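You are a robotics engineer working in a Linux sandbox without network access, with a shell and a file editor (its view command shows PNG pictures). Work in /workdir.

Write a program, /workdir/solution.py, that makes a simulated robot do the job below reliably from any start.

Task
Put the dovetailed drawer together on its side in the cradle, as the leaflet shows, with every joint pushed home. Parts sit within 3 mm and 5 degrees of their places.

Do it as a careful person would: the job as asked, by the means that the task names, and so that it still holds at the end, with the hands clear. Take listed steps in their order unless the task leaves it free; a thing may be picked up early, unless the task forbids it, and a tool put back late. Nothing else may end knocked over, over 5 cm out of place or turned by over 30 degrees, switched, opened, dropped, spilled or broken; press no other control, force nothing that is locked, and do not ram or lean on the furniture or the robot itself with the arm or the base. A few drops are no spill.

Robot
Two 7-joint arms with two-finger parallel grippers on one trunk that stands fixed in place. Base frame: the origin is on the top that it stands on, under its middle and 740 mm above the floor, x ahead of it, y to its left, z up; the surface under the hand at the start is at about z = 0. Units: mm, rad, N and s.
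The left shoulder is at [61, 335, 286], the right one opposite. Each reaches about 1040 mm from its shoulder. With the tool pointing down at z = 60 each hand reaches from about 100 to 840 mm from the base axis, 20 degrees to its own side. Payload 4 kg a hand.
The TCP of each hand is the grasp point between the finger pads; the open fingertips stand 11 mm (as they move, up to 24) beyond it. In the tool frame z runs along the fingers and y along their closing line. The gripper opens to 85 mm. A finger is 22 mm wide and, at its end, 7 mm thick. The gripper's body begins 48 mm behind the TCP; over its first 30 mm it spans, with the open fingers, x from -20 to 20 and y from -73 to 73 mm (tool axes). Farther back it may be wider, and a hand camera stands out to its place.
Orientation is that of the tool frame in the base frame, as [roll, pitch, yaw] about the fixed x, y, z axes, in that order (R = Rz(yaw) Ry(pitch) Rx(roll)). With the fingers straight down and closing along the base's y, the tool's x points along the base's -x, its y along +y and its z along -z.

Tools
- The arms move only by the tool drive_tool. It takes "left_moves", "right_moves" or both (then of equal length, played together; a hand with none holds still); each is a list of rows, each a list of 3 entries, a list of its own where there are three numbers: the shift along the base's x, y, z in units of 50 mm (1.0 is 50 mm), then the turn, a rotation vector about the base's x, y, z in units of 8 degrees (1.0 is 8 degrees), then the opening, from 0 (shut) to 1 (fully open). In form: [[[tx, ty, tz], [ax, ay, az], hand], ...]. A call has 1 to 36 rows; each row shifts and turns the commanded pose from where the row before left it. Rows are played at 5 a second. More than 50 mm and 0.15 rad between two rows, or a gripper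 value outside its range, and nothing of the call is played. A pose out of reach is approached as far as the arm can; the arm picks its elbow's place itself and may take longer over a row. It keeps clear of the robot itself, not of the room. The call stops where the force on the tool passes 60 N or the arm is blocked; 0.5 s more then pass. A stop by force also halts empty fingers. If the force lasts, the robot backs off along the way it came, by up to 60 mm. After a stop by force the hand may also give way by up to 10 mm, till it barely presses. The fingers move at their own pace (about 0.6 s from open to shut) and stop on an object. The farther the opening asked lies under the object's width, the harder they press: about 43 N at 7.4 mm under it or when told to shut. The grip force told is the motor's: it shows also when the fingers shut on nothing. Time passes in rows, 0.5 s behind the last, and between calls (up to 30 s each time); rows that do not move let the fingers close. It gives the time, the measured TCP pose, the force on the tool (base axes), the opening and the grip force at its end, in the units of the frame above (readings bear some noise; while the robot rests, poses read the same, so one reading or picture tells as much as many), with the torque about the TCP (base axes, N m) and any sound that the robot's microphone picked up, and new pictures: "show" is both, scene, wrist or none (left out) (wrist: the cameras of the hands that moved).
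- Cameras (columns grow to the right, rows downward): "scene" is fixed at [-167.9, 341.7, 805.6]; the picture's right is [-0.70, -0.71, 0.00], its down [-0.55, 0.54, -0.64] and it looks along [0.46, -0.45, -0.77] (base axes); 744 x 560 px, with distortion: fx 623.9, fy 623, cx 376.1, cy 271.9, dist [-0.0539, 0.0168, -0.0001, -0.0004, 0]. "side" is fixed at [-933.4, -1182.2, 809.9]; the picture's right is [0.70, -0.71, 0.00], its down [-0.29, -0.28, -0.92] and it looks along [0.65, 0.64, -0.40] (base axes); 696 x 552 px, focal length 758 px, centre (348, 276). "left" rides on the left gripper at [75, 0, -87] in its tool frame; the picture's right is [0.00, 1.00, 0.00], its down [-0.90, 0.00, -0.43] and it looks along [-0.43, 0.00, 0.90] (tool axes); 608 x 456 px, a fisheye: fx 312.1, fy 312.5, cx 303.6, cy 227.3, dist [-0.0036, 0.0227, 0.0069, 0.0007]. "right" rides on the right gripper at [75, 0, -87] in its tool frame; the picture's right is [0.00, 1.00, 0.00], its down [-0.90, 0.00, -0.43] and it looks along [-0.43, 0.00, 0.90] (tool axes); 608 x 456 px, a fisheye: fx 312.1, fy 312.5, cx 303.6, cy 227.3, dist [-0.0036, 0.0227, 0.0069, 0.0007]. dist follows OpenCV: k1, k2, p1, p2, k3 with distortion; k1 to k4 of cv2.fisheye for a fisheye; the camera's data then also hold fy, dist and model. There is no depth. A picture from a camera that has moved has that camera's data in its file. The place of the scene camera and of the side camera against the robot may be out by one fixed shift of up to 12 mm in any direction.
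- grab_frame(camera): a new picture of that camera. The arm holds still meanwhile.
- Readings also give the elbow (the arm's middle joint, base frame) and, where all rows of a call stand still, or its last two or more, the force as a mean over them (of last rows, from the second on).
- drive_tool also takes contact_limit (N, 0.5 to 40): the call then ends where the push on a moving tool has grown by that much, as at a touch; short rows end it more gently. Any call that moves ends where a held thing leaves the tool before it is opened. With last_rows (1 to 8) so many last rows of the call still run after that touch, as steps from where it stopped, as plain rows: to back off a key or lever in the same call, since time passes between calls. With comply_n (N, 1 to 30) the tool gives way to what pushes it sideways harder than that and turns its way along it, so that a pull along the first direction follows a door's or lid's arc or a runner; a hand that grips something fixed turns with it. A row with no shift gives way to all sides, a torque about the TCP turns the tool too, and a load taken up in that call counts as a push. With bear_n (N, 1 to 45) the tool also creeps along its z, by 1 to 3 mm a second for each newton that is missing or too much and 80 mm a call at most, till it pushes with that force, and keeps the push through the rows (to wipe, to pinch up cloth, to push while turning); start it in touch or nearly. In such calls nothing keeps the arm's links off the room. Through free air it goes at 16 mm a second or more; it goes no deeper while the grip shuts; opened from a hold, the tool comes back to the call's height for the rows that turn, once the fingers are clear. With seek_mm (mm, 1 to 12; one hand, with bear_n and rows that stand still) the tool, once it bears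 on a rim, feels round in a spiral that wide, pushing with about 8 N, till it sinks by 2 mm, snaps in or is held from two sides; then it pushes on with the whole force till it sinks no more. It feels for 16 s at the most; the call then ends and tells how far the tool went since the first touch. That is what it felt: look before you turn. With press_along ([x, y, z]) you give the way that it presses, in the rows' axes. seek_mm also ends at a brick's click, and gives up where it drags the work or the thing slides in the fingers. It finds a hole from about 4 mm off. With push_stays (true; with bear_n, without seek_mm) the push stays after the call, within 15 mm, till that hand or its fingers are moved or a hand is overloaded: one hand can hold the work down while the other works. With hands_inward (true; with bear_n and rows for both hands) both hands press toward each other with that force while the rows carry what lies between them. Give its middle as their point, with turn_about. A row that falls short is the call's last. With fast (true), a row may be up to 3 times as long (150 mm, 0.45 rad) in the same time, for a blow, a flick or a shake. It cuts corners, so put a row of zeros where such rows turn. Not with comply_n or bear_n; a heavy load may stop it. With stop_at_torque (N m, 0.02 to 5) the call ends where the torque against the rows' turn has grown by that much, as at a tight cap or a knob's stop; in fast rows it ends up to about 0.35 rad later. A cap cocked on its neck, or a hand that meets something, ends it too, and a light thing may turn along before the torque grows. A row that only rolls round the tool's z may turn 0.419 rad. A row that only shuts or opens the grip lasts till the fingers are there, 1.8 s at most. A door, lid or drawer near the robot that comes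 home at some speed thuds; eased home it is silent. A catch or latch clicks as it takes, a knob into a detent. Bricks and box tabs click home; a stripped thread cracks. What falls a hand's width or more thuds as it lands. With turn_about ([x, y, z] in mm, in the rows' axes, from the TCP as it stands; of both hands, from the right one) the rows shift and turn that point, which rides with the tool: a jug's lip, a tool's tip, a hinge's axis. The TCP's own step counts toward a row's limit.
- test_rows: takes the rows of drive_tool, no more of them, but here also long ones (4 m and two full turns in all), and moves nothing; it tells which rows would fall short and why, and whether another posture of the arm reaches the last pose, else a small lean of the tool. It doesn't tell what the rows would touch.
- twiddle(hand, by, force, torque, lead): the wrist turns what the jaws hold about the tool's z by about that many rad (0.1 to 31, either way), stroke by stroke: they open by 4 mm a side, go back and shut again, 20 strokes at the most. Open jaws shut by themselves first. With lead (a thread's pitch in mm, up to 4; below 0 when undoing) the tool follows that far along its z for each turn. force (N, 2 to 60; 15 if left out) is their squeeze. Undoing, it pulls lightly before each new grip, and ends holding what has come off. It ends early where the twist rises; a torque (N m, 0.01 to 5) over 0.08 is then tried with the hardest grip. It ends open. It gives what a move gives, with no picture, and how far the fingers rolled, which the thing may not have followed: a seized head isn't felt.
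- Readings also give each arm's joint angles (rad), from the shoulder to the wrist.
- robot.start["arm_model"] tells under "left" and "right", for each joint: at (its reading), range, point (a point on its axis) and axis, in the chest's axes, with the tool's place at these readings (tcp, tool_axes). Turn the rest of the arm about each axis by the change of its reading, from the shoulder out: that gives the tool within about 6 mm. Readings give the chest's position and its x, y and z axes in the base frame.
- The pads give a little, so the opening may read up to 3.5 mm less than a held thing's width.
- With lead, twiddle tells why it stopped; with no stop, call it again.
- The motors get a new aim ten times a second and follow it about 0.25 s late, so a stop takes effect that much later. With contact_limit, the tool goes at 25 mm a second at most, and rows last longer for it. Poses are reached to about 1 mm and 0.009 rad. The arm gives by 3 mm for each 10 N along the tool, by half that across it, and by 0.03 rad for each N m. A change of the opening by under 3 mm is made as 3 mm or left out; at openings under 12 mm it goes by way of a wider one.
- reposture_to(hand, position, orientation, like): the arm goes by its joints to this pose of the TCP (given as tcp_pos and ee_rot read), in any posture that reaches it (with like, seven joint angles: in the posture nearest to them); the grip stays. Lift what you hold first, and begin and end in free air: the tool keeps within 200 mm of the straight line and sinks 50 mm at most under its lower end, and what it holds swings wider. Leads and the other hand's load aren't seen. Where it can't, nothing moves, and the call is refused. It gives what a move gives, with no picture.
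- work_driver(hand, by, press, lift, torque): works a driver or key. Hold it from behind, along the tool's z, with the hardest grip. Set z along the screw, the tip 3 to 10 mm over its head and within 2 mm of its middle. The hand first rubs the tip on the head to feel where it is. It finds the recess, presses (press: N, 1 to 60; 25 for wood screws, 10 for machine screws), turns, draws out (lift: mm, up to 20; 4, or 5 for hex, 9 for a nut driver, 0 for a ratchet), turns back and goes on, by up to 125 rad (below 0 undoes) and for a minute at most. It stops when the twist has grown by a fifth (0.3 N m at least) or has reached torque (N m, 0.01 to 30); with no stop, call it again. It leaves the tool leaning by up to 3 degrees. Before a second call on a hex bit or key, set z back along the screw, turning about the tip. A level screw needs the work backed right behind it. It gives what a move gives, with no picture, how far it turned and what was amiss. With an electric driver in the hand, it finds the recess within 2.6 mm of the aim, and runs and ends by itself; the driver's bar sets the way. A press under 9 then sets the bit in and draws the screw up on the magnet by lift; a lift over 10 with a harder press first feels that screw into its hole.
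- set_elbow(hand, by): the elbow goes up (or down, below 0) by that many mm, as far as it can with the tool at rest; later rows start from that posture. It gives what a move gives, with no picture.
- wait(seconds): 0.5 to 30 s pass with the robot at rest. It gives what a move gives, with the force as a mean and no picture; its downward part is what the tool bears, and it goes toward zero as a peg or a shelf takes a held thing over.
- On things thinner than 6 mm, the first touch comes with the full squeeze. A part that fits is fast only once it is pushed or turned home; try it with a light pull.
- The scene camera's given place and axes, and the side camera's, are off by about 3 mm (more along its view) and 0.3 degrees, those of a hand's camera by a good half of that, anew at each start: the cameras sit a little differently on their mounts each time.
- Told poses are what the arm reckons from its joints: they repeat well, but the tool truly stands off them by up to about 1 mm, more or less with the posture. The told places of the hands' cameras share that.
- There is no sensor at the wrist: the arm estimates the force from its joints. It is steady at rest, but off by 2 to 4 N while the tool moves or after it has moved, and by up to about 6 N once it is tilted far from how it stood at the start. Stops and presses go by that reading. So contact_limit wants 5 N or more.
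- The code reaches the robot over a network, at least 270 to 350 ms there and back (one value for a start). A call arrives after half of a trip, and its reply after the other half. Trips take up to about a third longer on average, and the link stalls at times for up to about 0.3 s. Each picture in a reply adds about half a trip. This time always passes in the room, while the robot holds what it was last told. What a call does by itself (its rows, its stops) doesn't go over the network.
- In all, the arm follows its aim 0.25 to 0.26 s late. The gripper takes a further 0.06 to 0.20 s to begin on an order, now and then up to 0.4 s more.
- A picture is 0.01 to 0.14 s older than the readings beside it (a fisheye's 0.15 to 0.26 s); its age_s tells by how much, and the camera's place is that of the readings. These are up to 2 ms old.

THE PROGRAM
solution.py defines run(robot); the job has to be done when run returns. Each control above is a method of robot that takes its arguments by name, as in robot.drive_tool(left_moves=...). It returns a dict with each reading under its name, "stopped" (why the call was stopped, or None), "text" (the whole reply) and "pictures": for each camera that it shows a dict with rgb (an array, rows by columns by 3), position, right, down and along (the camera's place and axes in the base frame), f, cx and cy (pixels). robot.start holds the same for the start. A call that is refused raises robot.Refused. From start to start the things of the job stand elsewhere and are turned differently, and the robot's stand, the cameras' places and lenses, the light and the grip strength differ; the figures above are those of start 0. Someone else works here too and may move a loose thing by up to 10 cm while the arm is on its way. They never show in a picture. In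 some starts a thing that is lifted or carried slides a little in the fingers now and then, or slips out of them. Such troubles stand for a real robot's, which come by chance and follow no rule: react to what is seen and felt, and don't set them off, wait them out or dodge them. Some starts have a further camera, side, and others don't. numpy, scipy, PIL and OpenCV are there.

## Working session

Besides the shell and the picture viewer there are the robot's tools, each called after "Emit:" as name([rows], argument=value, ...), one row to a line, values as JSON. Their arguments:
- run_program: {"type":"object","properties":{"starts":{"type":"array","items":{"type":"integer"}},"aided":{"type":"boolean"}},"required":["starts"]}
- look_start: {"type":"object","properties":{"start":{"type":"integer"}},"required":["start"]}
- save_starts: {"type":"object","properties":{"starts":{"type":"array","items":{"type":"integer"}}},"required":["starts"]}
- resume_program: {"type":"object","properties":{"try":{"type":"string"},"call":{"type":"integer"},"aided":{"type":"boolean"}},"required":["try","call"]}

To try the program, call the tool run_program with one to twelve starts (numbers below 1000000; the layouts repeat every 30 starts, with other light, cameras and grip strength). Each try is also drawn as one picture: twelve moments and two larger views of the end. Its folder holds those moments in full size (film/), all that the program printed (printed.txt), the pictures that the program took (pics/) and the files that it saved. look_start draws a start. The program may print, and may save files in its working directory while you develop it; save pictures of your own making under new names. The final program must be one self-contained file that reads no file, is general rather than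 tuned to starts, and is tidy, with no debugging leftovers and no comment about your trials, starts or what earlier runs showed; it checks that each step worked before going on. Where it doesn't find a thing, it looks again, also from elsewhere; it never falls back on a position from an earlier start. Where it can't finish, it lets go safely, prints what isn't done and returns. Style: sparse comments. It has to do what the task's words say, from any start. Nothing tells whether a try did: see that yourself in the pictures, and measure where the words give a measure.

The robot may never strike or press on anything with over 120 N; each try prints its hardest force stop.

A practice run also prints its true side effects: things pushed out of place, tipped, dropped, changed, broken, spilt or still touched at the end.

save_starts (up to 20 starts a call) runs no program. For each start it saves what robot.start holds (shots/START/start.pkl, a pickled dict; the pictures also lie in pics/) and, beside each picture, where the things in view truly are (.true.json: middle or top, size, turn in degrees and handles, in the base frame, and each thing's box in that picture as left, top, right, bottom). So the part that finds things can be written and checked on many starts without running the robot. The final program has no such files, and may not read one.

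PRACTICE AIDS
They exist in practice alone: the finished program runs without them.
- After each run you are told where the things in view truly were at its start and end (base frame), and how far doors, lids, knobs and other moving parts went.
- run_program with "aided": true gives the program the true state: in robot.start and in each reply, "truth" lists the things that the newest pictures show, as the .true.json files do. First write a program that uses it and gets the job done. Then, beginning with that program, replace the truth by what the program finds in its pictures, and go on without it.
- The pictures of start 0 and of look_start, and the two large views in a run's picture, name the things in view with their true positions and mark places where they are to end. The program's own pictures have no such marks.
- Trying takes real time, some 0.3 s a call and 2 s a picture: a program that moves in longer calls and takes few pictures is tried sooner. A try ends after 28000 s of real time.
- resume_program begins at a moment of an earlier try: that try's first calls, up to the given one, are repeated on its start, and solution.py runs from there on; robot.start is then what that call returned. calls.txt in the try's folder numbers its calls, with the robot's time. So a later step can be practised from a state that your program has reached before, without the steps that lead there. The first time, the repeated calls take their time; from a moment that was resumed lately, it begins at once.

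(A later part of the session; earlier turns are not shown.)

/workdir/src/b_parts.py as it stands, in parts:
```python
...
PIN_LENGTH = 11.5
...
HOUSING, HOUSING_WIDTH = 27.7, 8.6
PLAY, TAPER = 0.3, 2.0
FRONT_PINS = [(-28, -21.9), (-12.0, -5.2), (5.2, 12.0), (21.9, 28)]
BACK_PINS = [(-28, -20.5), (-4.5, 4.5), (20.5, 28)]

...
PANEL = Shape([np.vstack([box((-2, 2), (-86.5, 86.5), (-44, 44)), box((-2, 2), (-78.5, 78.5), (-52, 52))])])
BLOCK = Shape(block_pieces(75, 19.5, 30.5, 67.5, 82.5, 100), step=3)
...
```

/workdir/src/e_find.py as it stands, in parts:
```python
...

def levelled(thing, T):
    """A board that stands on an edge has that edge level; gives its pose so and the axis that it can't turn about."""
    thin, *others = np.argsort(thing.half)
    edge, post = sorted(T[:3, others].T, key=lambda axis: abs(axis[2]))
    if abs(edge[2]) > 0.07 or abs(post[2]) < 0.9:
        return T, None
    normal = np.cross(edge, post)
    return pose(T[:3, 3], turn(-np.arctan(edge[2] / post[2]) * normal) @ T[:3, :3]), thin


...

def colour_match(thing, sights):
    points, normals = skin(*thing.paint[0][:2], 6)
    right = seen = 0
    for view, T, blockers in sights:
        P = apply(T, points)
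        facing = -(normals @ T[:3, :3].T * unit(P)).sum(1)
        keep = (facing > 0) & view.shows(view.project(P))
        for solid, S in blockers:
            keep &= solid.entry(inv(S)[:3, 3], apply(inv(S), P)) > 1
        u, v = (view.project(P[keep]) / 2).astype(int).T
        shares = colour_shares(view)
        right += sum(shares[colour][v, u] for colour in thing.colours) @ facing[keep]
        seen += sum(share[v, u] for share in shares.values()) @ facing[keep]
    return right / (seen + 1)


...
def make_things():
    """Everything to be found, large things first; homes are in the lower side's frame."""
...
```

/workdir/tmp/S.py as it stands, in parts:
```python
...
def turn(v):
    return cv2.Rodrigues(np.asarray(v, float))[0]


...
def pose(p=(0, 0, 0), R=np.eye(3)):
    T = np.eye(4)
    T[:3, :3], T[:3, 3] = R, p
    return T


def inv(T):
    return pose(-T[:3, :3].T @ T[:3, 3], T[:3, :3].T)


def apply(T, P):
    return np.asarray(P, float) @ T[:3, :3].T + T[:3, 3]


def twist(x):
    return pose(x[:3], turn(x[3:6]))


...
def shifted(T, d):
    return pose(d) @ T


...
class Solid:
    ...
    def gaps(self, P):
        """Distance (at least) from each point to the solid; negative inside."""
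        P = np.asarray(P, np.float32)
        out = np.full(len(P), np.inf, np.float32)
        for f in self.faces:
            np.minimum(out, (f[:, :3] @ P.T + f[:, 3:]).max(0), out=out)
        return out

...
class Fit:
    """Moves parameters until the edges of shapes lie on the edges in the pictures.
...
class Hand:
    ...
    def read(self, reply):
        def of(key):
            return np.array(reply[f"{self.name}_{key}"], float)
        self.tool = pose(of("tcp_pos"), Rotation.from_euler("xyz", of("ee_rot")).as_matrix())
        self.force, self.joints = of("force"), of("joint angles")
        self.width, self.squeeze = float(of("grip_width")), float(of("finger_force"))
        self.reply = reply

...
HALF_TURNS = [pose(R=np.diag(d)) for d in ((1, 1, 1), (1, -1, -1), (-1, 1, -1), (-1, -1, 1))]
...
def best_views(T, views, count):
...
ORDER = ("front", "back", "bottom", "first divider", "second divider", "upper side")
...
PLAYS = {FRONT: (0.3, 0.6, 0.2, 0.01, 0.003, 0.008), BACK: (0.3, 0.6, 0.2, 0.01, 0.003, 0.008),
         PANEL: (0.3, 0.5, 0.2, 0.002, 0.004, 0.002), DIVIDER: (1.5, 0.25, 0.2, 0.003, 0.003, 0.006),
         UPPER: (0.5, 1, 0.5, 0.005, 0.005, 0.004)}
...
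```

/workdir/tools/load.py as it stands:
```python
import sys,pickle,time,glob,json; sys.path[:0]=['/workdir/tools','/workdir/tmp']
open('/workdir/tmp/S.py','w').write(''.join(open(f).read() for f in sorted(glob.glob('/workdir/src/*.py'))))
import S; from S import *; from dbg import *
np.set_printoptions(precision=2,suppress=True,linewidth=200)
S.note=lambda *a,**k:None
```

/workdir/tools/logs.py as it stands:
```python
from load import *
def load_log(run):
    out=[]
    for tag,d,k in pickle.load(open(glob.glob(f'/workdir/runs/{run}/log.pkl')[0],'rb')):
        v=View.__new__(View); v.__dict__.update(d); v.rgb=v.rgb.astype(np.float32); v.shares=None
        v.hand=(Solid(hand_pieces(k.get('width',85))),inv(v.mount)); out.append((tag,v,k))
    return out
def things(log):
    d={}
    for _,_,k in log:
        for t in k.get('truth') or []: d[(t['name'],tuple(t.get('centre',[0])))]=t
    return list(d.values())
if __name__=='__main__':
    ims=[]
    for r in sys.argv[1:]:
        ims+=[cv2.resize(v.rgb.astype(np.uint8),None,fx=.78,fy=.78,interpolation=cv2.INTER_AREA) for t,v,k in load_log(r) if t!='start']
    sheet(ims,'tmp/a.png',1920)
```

View /workdir/tmp/a.png

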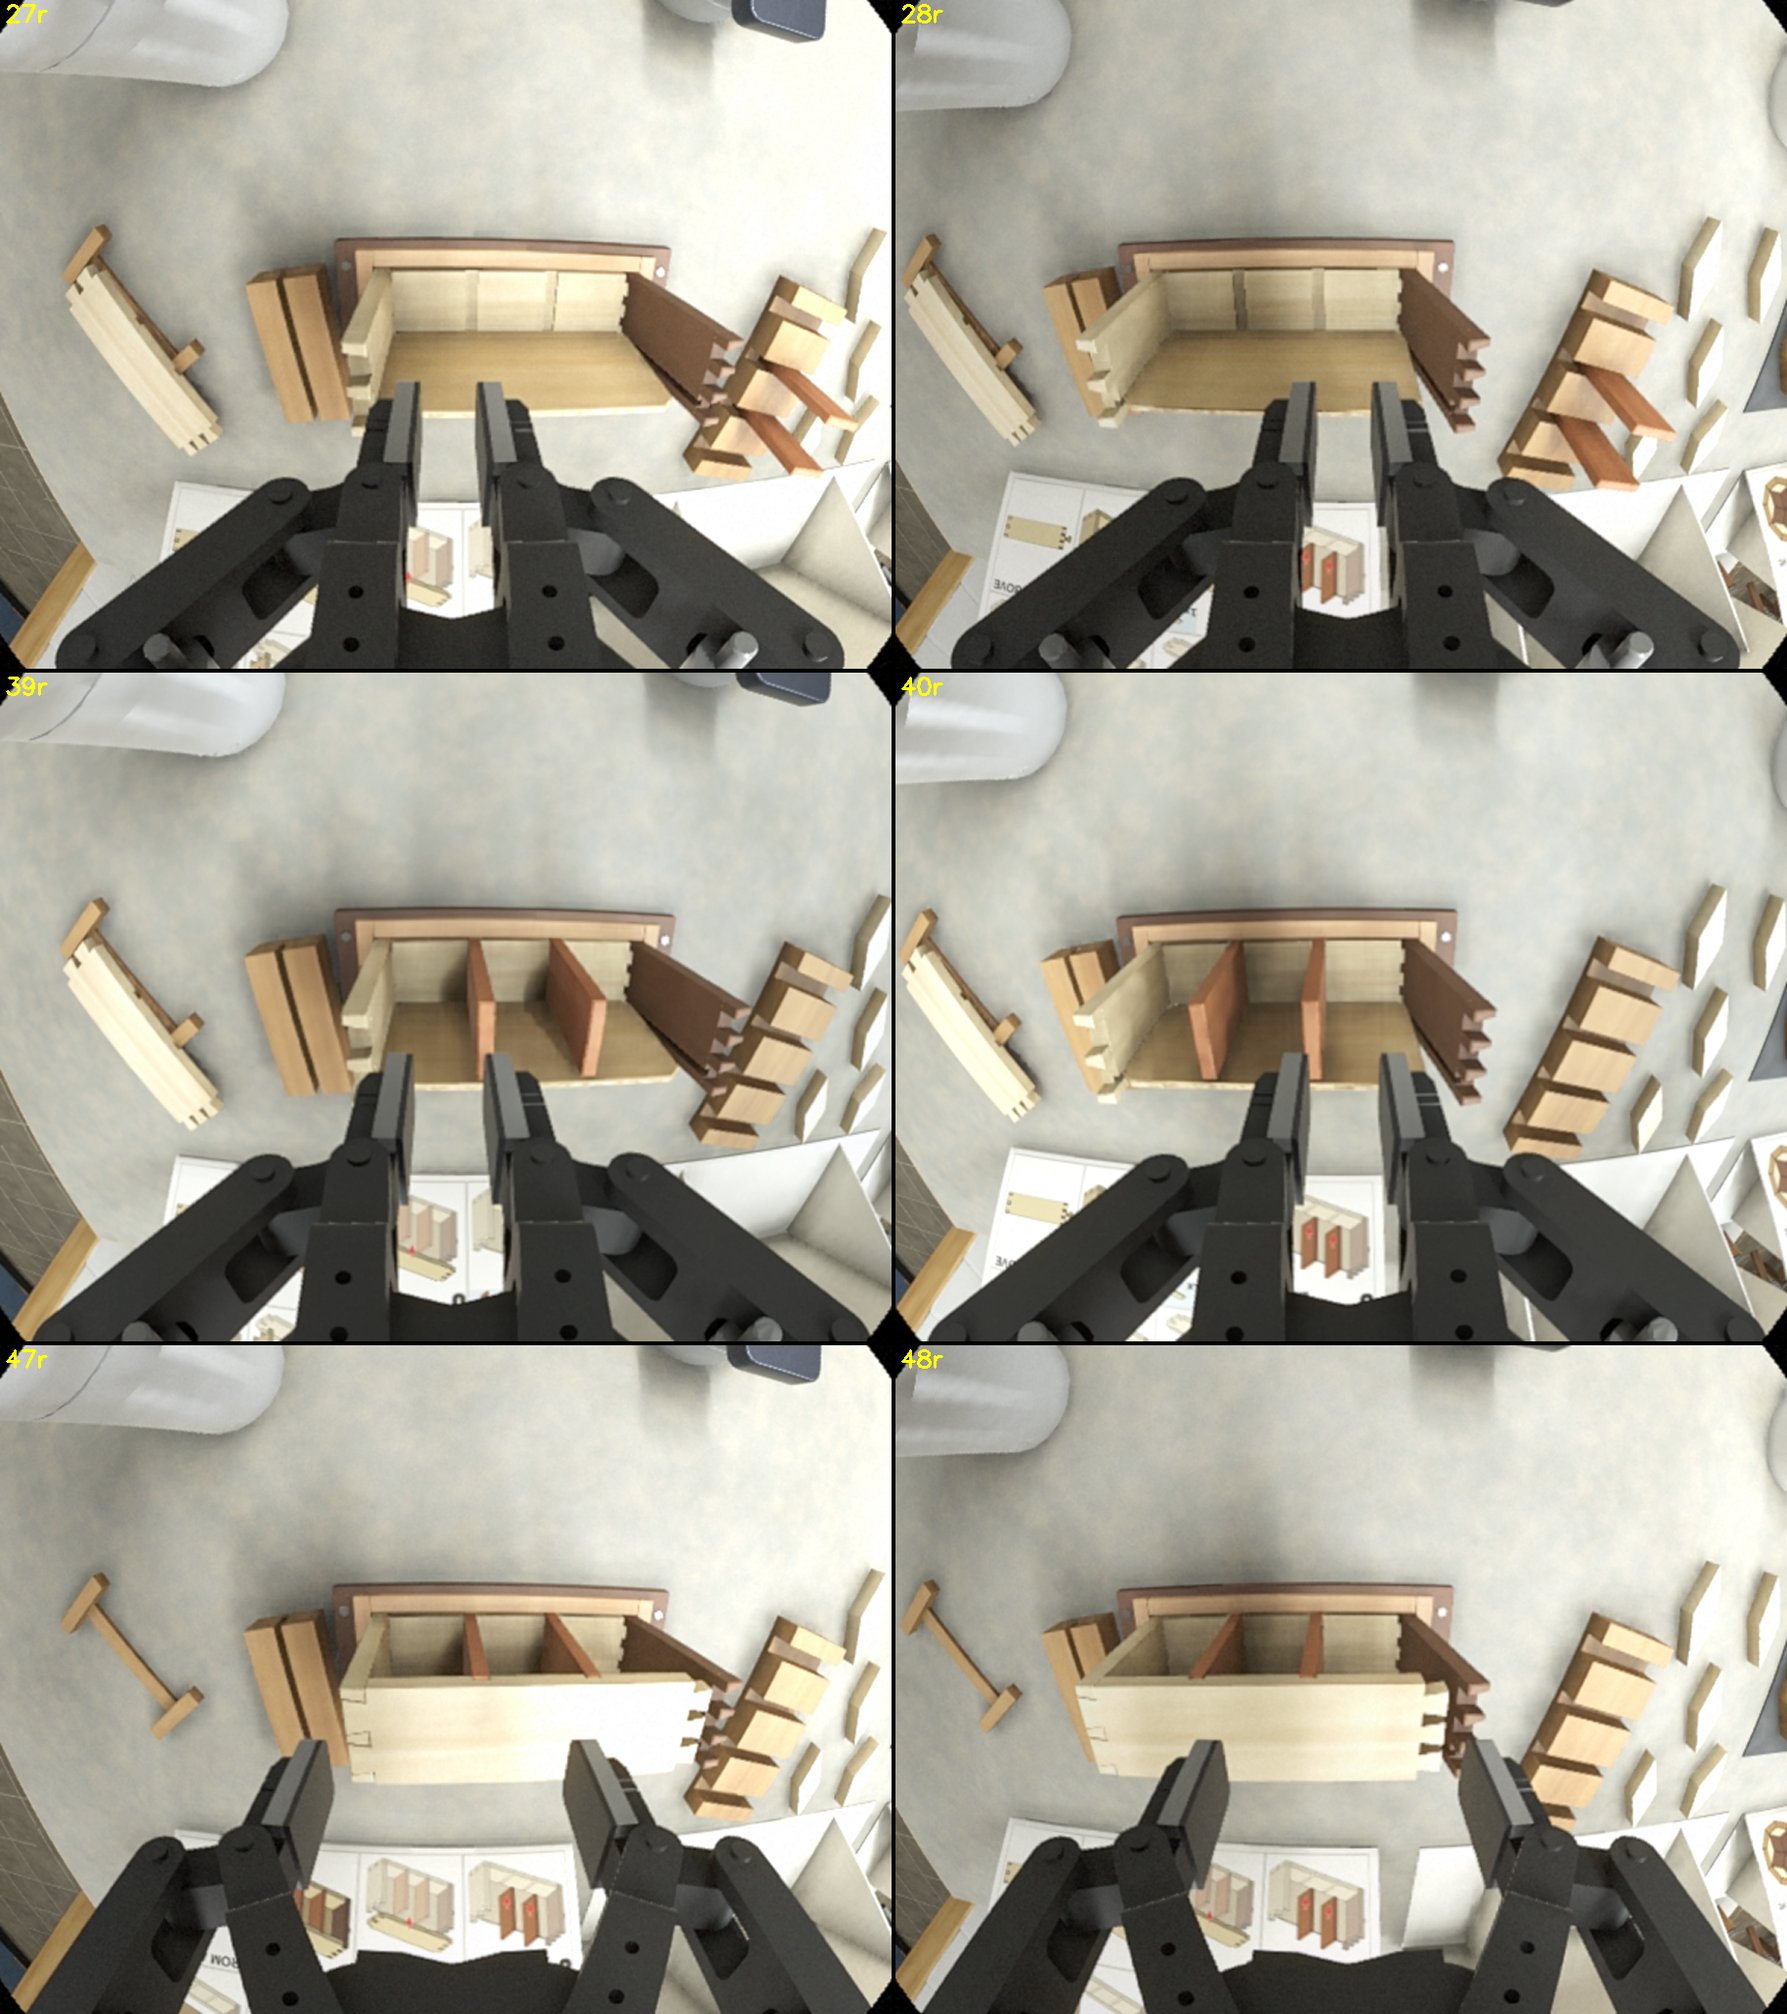

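```bash
cd /workdir; grep -h "SETBACK\|TEXT\|STOP" runs/022_*/notes.txt | cut -c1-420 | head -12; grep -h " grip " runs/022_*/notes.txt | cut -d' ' -f4- | cut -c1-60 | sort | head -30; tail -4 runs/022_start92/calls.txt | cut -c1-300
```

```text
#54 v17 SETBACK the back slipped out of the fingers text=
back width=11.90 squeeze=35.00 force=[-0.9 -0.9  1.2]
back width=11.90 squeeze=44.30 force=[ 0.9 -0.2 -0.8]
back width=12.00 squeeze=23.30 force=[-3.1 -1.6  1. ]
back width=12.00 squeeze=34.70 force=[ 0.1 -0.5  1.1]
back width=12.00 squeeze=40.90 force=[ 0.1 -0.5  0.4]
bottom width=3.90 squeeze=31.20 force=[ 1.  -0.1  1.3]
bottom width=4.00 squeeze=18.60 force=[-1.1  1.4  1. ]
bottom width=4.00 squeeze=40.20 force=[-0.6  0.9  2. ]
bottom width=4.10 squeeze=32.20 force=[-1.2 -0.4  2.3]
first divider width=7.90 squeeze=23.20 force=[-1.1 -1.3  1. 
first divider width=7.90 squeeze=44.10 force=[ 1.  -0.9 -0.2
front width=11.90 squeeze=31.50 force=[-0.1  0.   1.4]
front width=11.90 squeeze=35.90 force=[-0.1  0.3  0.5]
front width=11.90 squeeze=43.90 force=[-1.3  1.1  2.5]
front width=12.00 squeeze=23.20 force=[-1.5 -0.3  0.9]
front width=12.00 squeeze=25.90 force=[-0.6  0.5 -0.8]
front width=12.00 squeeze=35.30 force=[-0.5  2.9  0.9]
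front width=12.00 squeeze=41.50 force=[0.  0.8 1.9]
front width=12.00 squeeze=45.50 force=[-0.9  0.5  1.7]
second divider width=7.90 squeeze=22.60 force=[-0.2 -1.3  0.
second divider width=7.90 squeeze=43.60 force=[ 1.2 -0.7 -0.
upper side width=56.10 squeeze=43.90 force=[-0.5  0.1  0.4]
51 223.7 s drive_tool
52 225.8 s drive_tool
53 227.4 s drive_tool
54 228.9 s drive_tool
```

```bash
cd /workdir; grep -A8 "SETBACK" runs/022_start92/notes.txt runs/022_start94/notes.txt | cut -c1-330; grep -h " sight \| slip " runs/022_start95/notes.txt | cut -c1-330
```

```text
runs/022_start92/notes.txt:#54 v17 SETBACK the back slipped out of the fingers text=
runs/022_start92/notes.txt-right_elbow: [49.9, -333.1, 707.1]
runs/022_start92/notes.txt-left joints allow a turn about the tool's z of: [1.92, -4.538]
runs/022_start92/notes.txt-chest position: [0.1, -0.1, 285.8]
runs/022_start92/notes.txt-chest axes: [[1.0, 0.0, 0.0], [0.0, 1.0, 0.0], [0.0, 0.0, 1.0]]
runs/022_start92/notes.txt-stopped in row 3 (left hand): the held thing left the tool; the commanded pose is now the measured one w=0.00
#29 v12 slip front firm=q0.79 n195 x=[-0.84 -0.17 -0.75] best=q0.80 n195 bx=[-0.89 -0.11 -1.06] moved=False
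#29 v12 sight front fit=q0.83 n854 q=(0.84 0.84) n=(659 195) x=([0.71 -0.64 0.97 | -2 0 -2] [-0.86 -0.00 -0.15 | 1 -1 0])
#31 v13 slip front firm=q0.70 n195 x=[ 0.07 -0.14 -0.72] best=q0.70 n196 bx=[ 0.11 -0.19 -0.3 ] moved=False
#31 v13 sight front fit=q0.82 n804 q=(0.86 0.73) n=(609 195) x=([0.47 -0.24 0.07 | -2 0 -0] [0.01 -0.01 -0.09 | 0 -1 -0])
#42 v14 slip front firm=q0.78 n195 x=[-0.   -0.03 -1.17] best=q0.78 n195 bx=[-0.02 -0.01 -1.47] moved=False
#42 v14 sight front fit=q0.79 n810 q=(0.79 0.82) n=(616 194) x=([-0.13 1.64 2.39 | 4 2 1] [-0.14 -0.02 0.12 | 1 -3 0])
```

```bash
cd /workdir; mkdir -p tmp/bak1; cp src/*.py tmp/bak1/; python - <<'EOF'
import re
p='src/e_find.py'; s=open(p).read()
a=s.index('def levelled('); b=s.index('def colour_match(')
s=s[:a]+'''def supported(thing, T, known, shift, tilt):
    """The pose and its spread, given that a board on its edge has that edge level, on the top or in a slot."""
    if not thing.loose:
        return T, [shift, shift, 1, 0.003, 0.003, tilt]
    spread = [shift] * 3 + [tilt] * 3
    thin, *others = np.argsort(thing.half)
    edge, post = sorted(others, key=lambda axis: abs(T[2, axis]))
    if abs(T[2, edge]) < 0.07 and abs(T[2, post]) > 0.9:
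        normal = np.cross(T[:3, edge], T[:3, post])
        T, spread[3 + thin] = pose(T[:3, 3], turn(-np.arctan(T[2, edge] / T[2, post]) * normal) @ T[:3, :3]), 0.003
        slotted = thing.shape is PANEL or any(k.shape is BLOCK and (np.abs(apply(inv(k.pose), T[:3, 3])) < k.half)[:2].all()
                                              for k in known)
        gap = apply(T, thing.shape.corners)[:, 2].min() - SLOT_FLOOR * slotted
        if abs(gap) < 6:
            T, spread[post] = shifted(T, -gap * Z), 0.3
    return T, spread


def fit_pose(thing, T, views, known, spread, pivot=np.eye(4), start=np.zeros(6)):
    """Fits a thing's edges near the pose T; the fit also gets the pose, and how much of it has the thing's colour."""
    def placed(x):
        return T @ pivot @ twist(x) @ inv(pivot)

    def layout(x):
        at, slack = placed(x), np.r_[0, 0, x[6:]].reshape(-1, 2)
        return [(view, thing.shape, pose([*off, 0]) @ view.from_base @ at, hidden)
                for view, hidden, off in zip(views, blockers, slack)]

    blockers = [[view.hand] + [(k.body, view.from_base @ k.pose) for k in known] for view in views]
    slack = np.full(2 * len(views) - 2, 0.8)
    fit = Fit(layout, np.r_[spread, slack], (5, 3.5, 2.5, 1.8, 1.2, 1.0), np.r_[start, 0 * slack])
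    fit.pose = placed(fit.x)
    fit.colour = colour_match(thing, [item[:1] + item[2:] for item in layout(fit.x)])
    points = apply(fit.pose, thing.core)
    buried = np.min([points[:, 2]] + [k.shape.gaps(apply(inv(k.pose), points)) for k in known], axis=0) < -1.5
    fit.merit = fit.quality * min(1, fit.colour / (0.7 if thing.loose else 0.5)) * max(0, 1 - 1.5 * buried.mean())
    fit.layout = layout
    return fit


def refine(thing, T, views, known, shift=5.0, tilt=0.1):
    T, spread = supported(thing, T, known, shift, tilt)
    return fit_pose(thing, T, views, known, spread)


'''+s[b:]
open(p,'w').write(s)
p='src/b_parts.py'; s=open(p).read()
s=s.replace("PLAY, TAPER = 0.3, 2.0\n","PLAY, TAPER = 0.3, 2.0\nSLOT_FLOOR = 8.0\n")
open(p,'w').write(s)
EOF
cat > tools/t20.py <<'EOF'
# offline test of the review on logged views
from logs import *
def examine(part, frame, views, known):
    home=frame@part.home
    spread=np.array(PLAYS[part.shape])*(1.5,1.5,0,1,1,1)+(0,0,5,0,0,0)
    lean=4 if part.shape is PANEL else 3
    spread[lean]=0.08 if part.shape is not PANEL else 0.006
    starts=[(0,0),(4.3,0)]+([(11.5,0)] if part.entry==PIN_LENGTH else [])
    if part.half[1]<50: starts+=[(0,a) for a in (-.2,-.13,-.06,.06,.13,.2)]
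    fits=[]
    for rise,a in starts:
        st=np.zeros(6); st[2]=rise; st[lean]=a
        fits.append(fit_pose(part,home,views,known,spread,pose(-part.half[2]*Z),st))
    return fits
for run in sys.argv[1:]:
    log=load_log(run); idx=sorted({int(l.split()[1][1:]) for l in open(f'runs/{run}/notes.txt') if ' review ' in l})
    for i in idx:
        views=[log[i-1][1],log[i][1]]; th=make_things(); k=log[i][2]
        for n,(p,f) in k['things'].items(): th[n].pose,th[n].fitted=p,f
        fitted=[th[n] for n in ORDER if th[n].fitted]
        c=th['cradle']; f=fit_pose(c,c.pose,views,fitted,[1.5,1.5,.7,.002,.002,.004]); frame=f.pose
        print(run,i,'cradle q%.2f'%f.quality,f.x[:3])
        for p in fitted: p.pose=frame@p.home
        tr={}
        for t in k['truth']: tr.setdefault(t['name'],[]).append(t)
        low=np.array(tr['lower drawer side'][0]['centre'])
        for p in fitted:
            fits=examine(p,frame,views,[t for t in th.values() if t is not p and t.pose is not None])
            b=max(fits,key=lambda f:f.evidence)
            name={'bottom':'drawer bottom','front':'drawer front','back':'drawer back','upper side':'upper drawer side'}.get(p.name,'divider')
            t=min(tr.get(name,[dict(centre=low,tilt=-1)]),key=lambda t:np.linalg.norm(t['centre']-p.pose[:3,3]))
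            print('   %-14s'%p.name,'m%.2f'%b.merit,b.x[:3],(b.x[3:6]*1e3).round(),'truth',t['centre']-low,t['tilt'],'| ev',[(round(f.x[2],1),round(f.evidence)) for f in fits[:3]])
EOF
export OMP_NUM_THREADS=1 OPENBLAS_NUM_THREADS=1; time python tools/t20.py 022_start93 022_start99 | sed 's/np.float64//g' | cut -c1-170
```

```text
022_start93 15 cradle q0.72 [-0.18 -0.46 -0.39]
   front          m0.69 [-0.15  1.03 -1.46] [-6. -0.  3.] truth [-1. 99. 54.] 0 | ev [((-1.5), 329), ((-1.5), 325), ((8.4), 150)]
022_start93 21 cradle q0.73 [ 0.27  1.04 -0.06]
   front          m0.78 [-0.14  0.86 -1.33] [-8.  1. -1.] truth [-1. 99. 54.] 0 | ev [((-1.3), 330), ((-1.3), 330), ((8.7), 170)]
   back           m0.81 [ 0.04 -0.55 -0.62] [-2.  2. -2.] truth [  0. -90.  54.] 0 | ev [((-0.6), 314), ((-0.6), 314), ((10.2), 178)]
022_start93 28 cradle q0.51 [-0.72 -0.37 -0.21]
   front          m0.76 [ 0.5   1.22 -0.56] [-187.    2.    6.] truth [ -1. 109.  52.] 11 | ev [((-2.6), -102), ((4.8), -109), ((8.7), -103)]
   back           m0.78 [ 0.66  0.13 -0.72] [-0.  3. -7.] truth [  1. -90.  54.] 0 | ev [((-0.7), 203), ((-0.7), 203), ((11.0), 62)]
   bottom         m0.73 [-0.04  0.05 -0.21] [-1. -2.  1.] truth [19.  1. 54.] 0 | ev [((-0.2), 87), ((-0.2), 88)]
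022_start93 34 cradle q0.72 [0.43 1.13 0.04]
   front          m0.80 [-0.06  1.03 -0.86] [-190.   -0.    8.] truth [ -1. 109.  52.] 11 | ev [((0.7), -137), ((4.7), -129), ((8.6), -125)]
   back           m0.72 [ 0.34 -0.21  0.03] [-0.  1. -0.] truth [  1. -90.  54.] 0 | ev [((0.1), 171), ((0.1), 171), ((11.0), 44)]
   bottom         m0.76 [ 0.04  0.34 -1.45] [-1.  0.  1.] truth [19.  2. 54.] 0 | ev [((-1.5), 95), ((-1.4), 95)]
   first divider  m0.81 [-1.45 -0.   -0.95] [-5.  1.  4.] truth [-8. 28. 54.] 0 | ev [((-1.0), 170), ((-1.0), 170), ((0.1), -52)]
022_start93 40 cradle q0.72 [-0.    1.07  0.17]
   front          m0.79 [-0.08  1.52 -0.75] [-189.    1.    9.] truth [ -1. 110.  52.] 11 | ev [((2.0), -114), ((5.0), -128), ((7.3), -105)]
   back           m0.77 [ 0.58  0.16 -0.62] [1. 3. 1.] truth [  1. -90.  54.] 0 | ev [((-0.6), 195), ((-0.6), 196), ((11.1), 57)]
   bottom         m0.85 [-0.1  -0.07 -0.61] [-2. -2.  3.] truth [19.  2. 54.] 0 | ev [((-0.6), 119), ((-0.6), 118)]
   first divider  m0.79 [-1.64  0.32 -0.32] [-3.  1.  4.] truth [-8. 28. 54.] 0 | ev [((-0.3), 163), ((-0.3), 163), ((2.5), -62)]
   second divider m0.74 [-0.34 -0.18 -1.29] [-6. -0. 11.] truth [ -7. -28.  54.] 0 | ev [((-1.3), 140), ((-1.3), 140), ((-2.6), -16)]
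022_start93 48 cradle q0.67 [-0.49 -0.74  0.16]
   front          m0.65 [ 0.64  0.9  -0.65] [-193.    2.    3.] truth [ -1. 110.  52.] 11 | ev [((-1.5), -20), ((-1.0), -30), ((11.4), -38)]
   back           m0.76 [ 0.24  0.16 -0.59] [-7.  1. -4.] truth [  1. -89.  54.] 0 | ev [((-0.6), 115), ((-0.6), 115), ((10.5), 67)]
   bottom         m0.00 [0. 0. 0.] [0. 0. 0.] truth [19.  2. 54.] 0 | ev [((0.0), 0), ((0.0), 0)]
   first divider  m0.68 [-1.65  0.12  2.41] [-7.  3. -0.] truth [-8. 28. 54.] 0 | ev [((2.4), 109), ((2.4), 109), ((-3.0), -16)]
   second divider m0.68 [-0.36 -0.07 -0.79] [-5. -1.  0.] truth [ -7. -28.  54.] 0 | ev [((-0.8), 114), ((-0.8), 114), ((-3.0), -22)]
   upper side     m0.89 [-0.04  1.33 -0.52] [-7. -3.  6.] truth [  0.   1. 108.] 0 | ev [((-0.5), 404), ((-0.5), 404), ((10.0), -73)]
022_start99 18 cradle q0.74 [-0.77  0.01 -0.36]
   front          m0.76 [ 0.58 -0.43 -1.09] [-6.  3.  0.] truth [ 0. 99. 54.] 0 | ev [((-1.1), 307), ((-1.1), 307), ((10.5), 143)]
022_start99 24 cradle q0.71 [-0.43  0.19 -0.44]
   front          m0.71 [ 0.11  0.09 -1.25] [-3.  1.  3.] truth [ 0. 98. 54.] 0 | ev [((-1.2), 310), ((-1.3), 310), ((10.3), 136)]
   back           m0.80 [-0.07 -0.26 -0.95] [-1. -0.  0.] truth [  0. -90.  54.] 0 | ev [((-0.9), 330), ((-1.0), 330), ((10.1), 188)]
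022_start99 31 cradle q0.50 [-0.01  0.08 -0.97]
   front          m0.73 [ 0.74 -0.32 -0.84] [-6.  3.  3.] truth [ 1. 99. 54.] 0 | ev [((-0.8), 221), ((-0.8), 221), ((10.8), 75)]
   back           m0.76 [ 0.56 -0.14 -0.08] [180.   2.  -3.] truth [   1. -100.   54.] 11 | ev [((0.1), -75), ((6.4), -76), ((11.6), -78)]
   bottom         m0.77 [-0.06 -0.23 -0.15] [ 0. -1.  0.] truth [20.  0. 54.] 0 | ev [((-0.1), 96), ((-0.2), 96)]
022_start99 37 cradle q0.74 [ 0.56  0.07 -0.18]
   front          m0.80 [ 0.73 -0.13 -1.23] [-5.  1.  5.] truth [ 0. 99. 54.] 0 | ev [((-1.2), 232), ((-1.2), 232), ((9.9), 100)]
   back           m0.79 [ 0.5  -0.28 -0.31] [183.   1.  -3.] truth [   0. -100.   54.] 11 | ev [((-1.4), -56), ((4.9), -61), ((7.8), -49)]
   bottom         m0.78 [-0.03 -0.07 -0.72] [ 0. -1. -1.] truth [19.  0. 54.] 0 | ev [((-0.7), 103), ((-0.7), 103)]
   first divider  m0.82 [-0.04  0.05 -1.38] [-4.  0.  1.] truth [-7. 28. 54.] 0 | ev [((-1.4), 169), ((-1.4), 169), ((-0.5), -43)]
real	0m12.525s
user	0m12.178s
sys	0m0.314s
```

```bash
cd /workdir; cat > tools/t21.py <<'EOF'
from logs import *
for run in sys.argv[1:]:
    log=load_log(run); idx=sorted({int(l.split()[1][1:]) for l in open(f'runs/{run}/notes.txt') if ' review ' in l})[:2]
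    for i in idx:
        views=[log[i-1][1],log[i][1]]; th=make_things(); k=log[i][2]
        for n,(p,f) in k['things'].items(): th[n].pose,th[n].fitted=p,f
        fitted=[th[n] for n in ORDER if th[n].fitted]
        c=th['cradle']; f=fit_pose(c,c.pose,views,fitted,[1.5,1.5,.7,.002,.002,.004]); frame=f.pose
        for p in fitted: p.pose=frame@p.home
        for p in fitted[-1:]:
            kn=[t for t in th.values() if t is not p and t.pose is not None]
            print(run,p.name,[round(fit_pose(p,p.pose@fl,views,kn,[.5,.8,2,.02,.003,.008]).evidence) for fl in HALF_TURNS])
    # first survey: flips of standing boards
    views=[v for t,v,k in log[2:10]]; k=log[10][2]; th=make_things()
    for n,(p,f) in k['things'].items(): th[n].pose=p
    for n in ('front','back','upper side'):
        p=th[n]; kn=[t for t in th.values() if t is not p and t.pose is not None]
        print('    survey',n,'up %.1f'%p.pose[2,2],[round(refine(p,p.pose@fl,best_views(p.pose,views,4),kn).evidence) for fl in HALF_TURNS])
EOF
export OMP_NUM_THREADS=1 OPENBLAS_NUM_THREADS=1; python tools/t21.py 022_start92 022_start93 022_start97 022_start99 022_start101 022_start104 013_start77 013_start85 013_start61
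```

```text
022_start92 front [353, 175, 175, 177]
    survey front up 1.0 [626, 368, 448, 367]
    survey back up 1.0 [452, 227, 239, 231]
    survey upper side up 1.0 [932, 27, 342, 558]
022_start93 front [330, 153, 155, 152]
022_start93 back [314, 175, 139, 177]
    survey front up 1.0 [786, 612, 552, 616]
    survey back up 1.0 [547, 303, 305, 305]
    survey upper side up 1.0 [971, 128, 355, 718]
022_start97 front [281, 131, 134, 128]
022_start97 back [332, 177, 141, 179]
    survey front up 1.0 [553, 388, 492, 385]
    survey back up 1.0 [516, 397, 338, 400]
    survey upper side up 1.0 [939, -28, 357, 595]
022_start99 front [307, 138, 143, 139]
022_start99 back [329, 174, 136, 176]
    survey front up 1.0 [693, 453, 697, 467]
    survey back up 1.0 [527, 302, 267, 304]
    survey upper side up 1.0 [911, 2, 317, 580]
022_start101 front [284, 141, 140, 141]
022_start101 back [350, 189, 155, 192]
    survey front up 1.0 [648, 411, 476, 397]
    survey back up 1.0 [555, 325, 277, 318]
    survey upper side up 1.0 [910, 40, 288, 632]
    survey front up 1.0 [965, 534, 640, 550]
    survey back up 1.0 [513, 345, 355, 352]
    survey upper side up 1.0 [636, -138, 142, 385]Traceback (most recent call last):
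  File "/workdir/tools/t21.py", line 8, in <module>
    c=th['cradle']; f=fit_pose(c,c.pose,views,fitted,[1.5,1.5,.7,.002,.002,.004]); frame=f.pose
                      ~~~~~~~~^^^^^^^^^^^^^^^^^^^^^^^^^^^^^^^^^^^^^^^^^^^^^^^^^^^
  File "/workdir/tmp/S.py", line 753, in fit_pose
    fit = Fit(layout, np.r_[spread, slack], (5, 3.5, 2.5, 1.8, 1.2, 1.0), np.r_[start, 0 * slack])
  File "/workdir/tmp/S.py", line 348, in __init__
    for view, shape, T, blockers in layout(x):
                                    ~~~~~~^^^
  File "/workdir/tmp/S.py", line 747, in layout
    at, slack = placed(x), np.r_[0, 0, x[6:]].reshape(-1, 2)
                ~~~~~~^^^
  File "/workdir/tmp/S.py", line 744, in placed
    return T @ pivot @ twist(x) @ inv(pivot)
           ~~^~~~~~~
ValueError: matmul: Input operand 0 does not have enough dimensions (has 0, gufunc core with signature (n?,k),(k,m?)->(n?,m?) requires 1)
```

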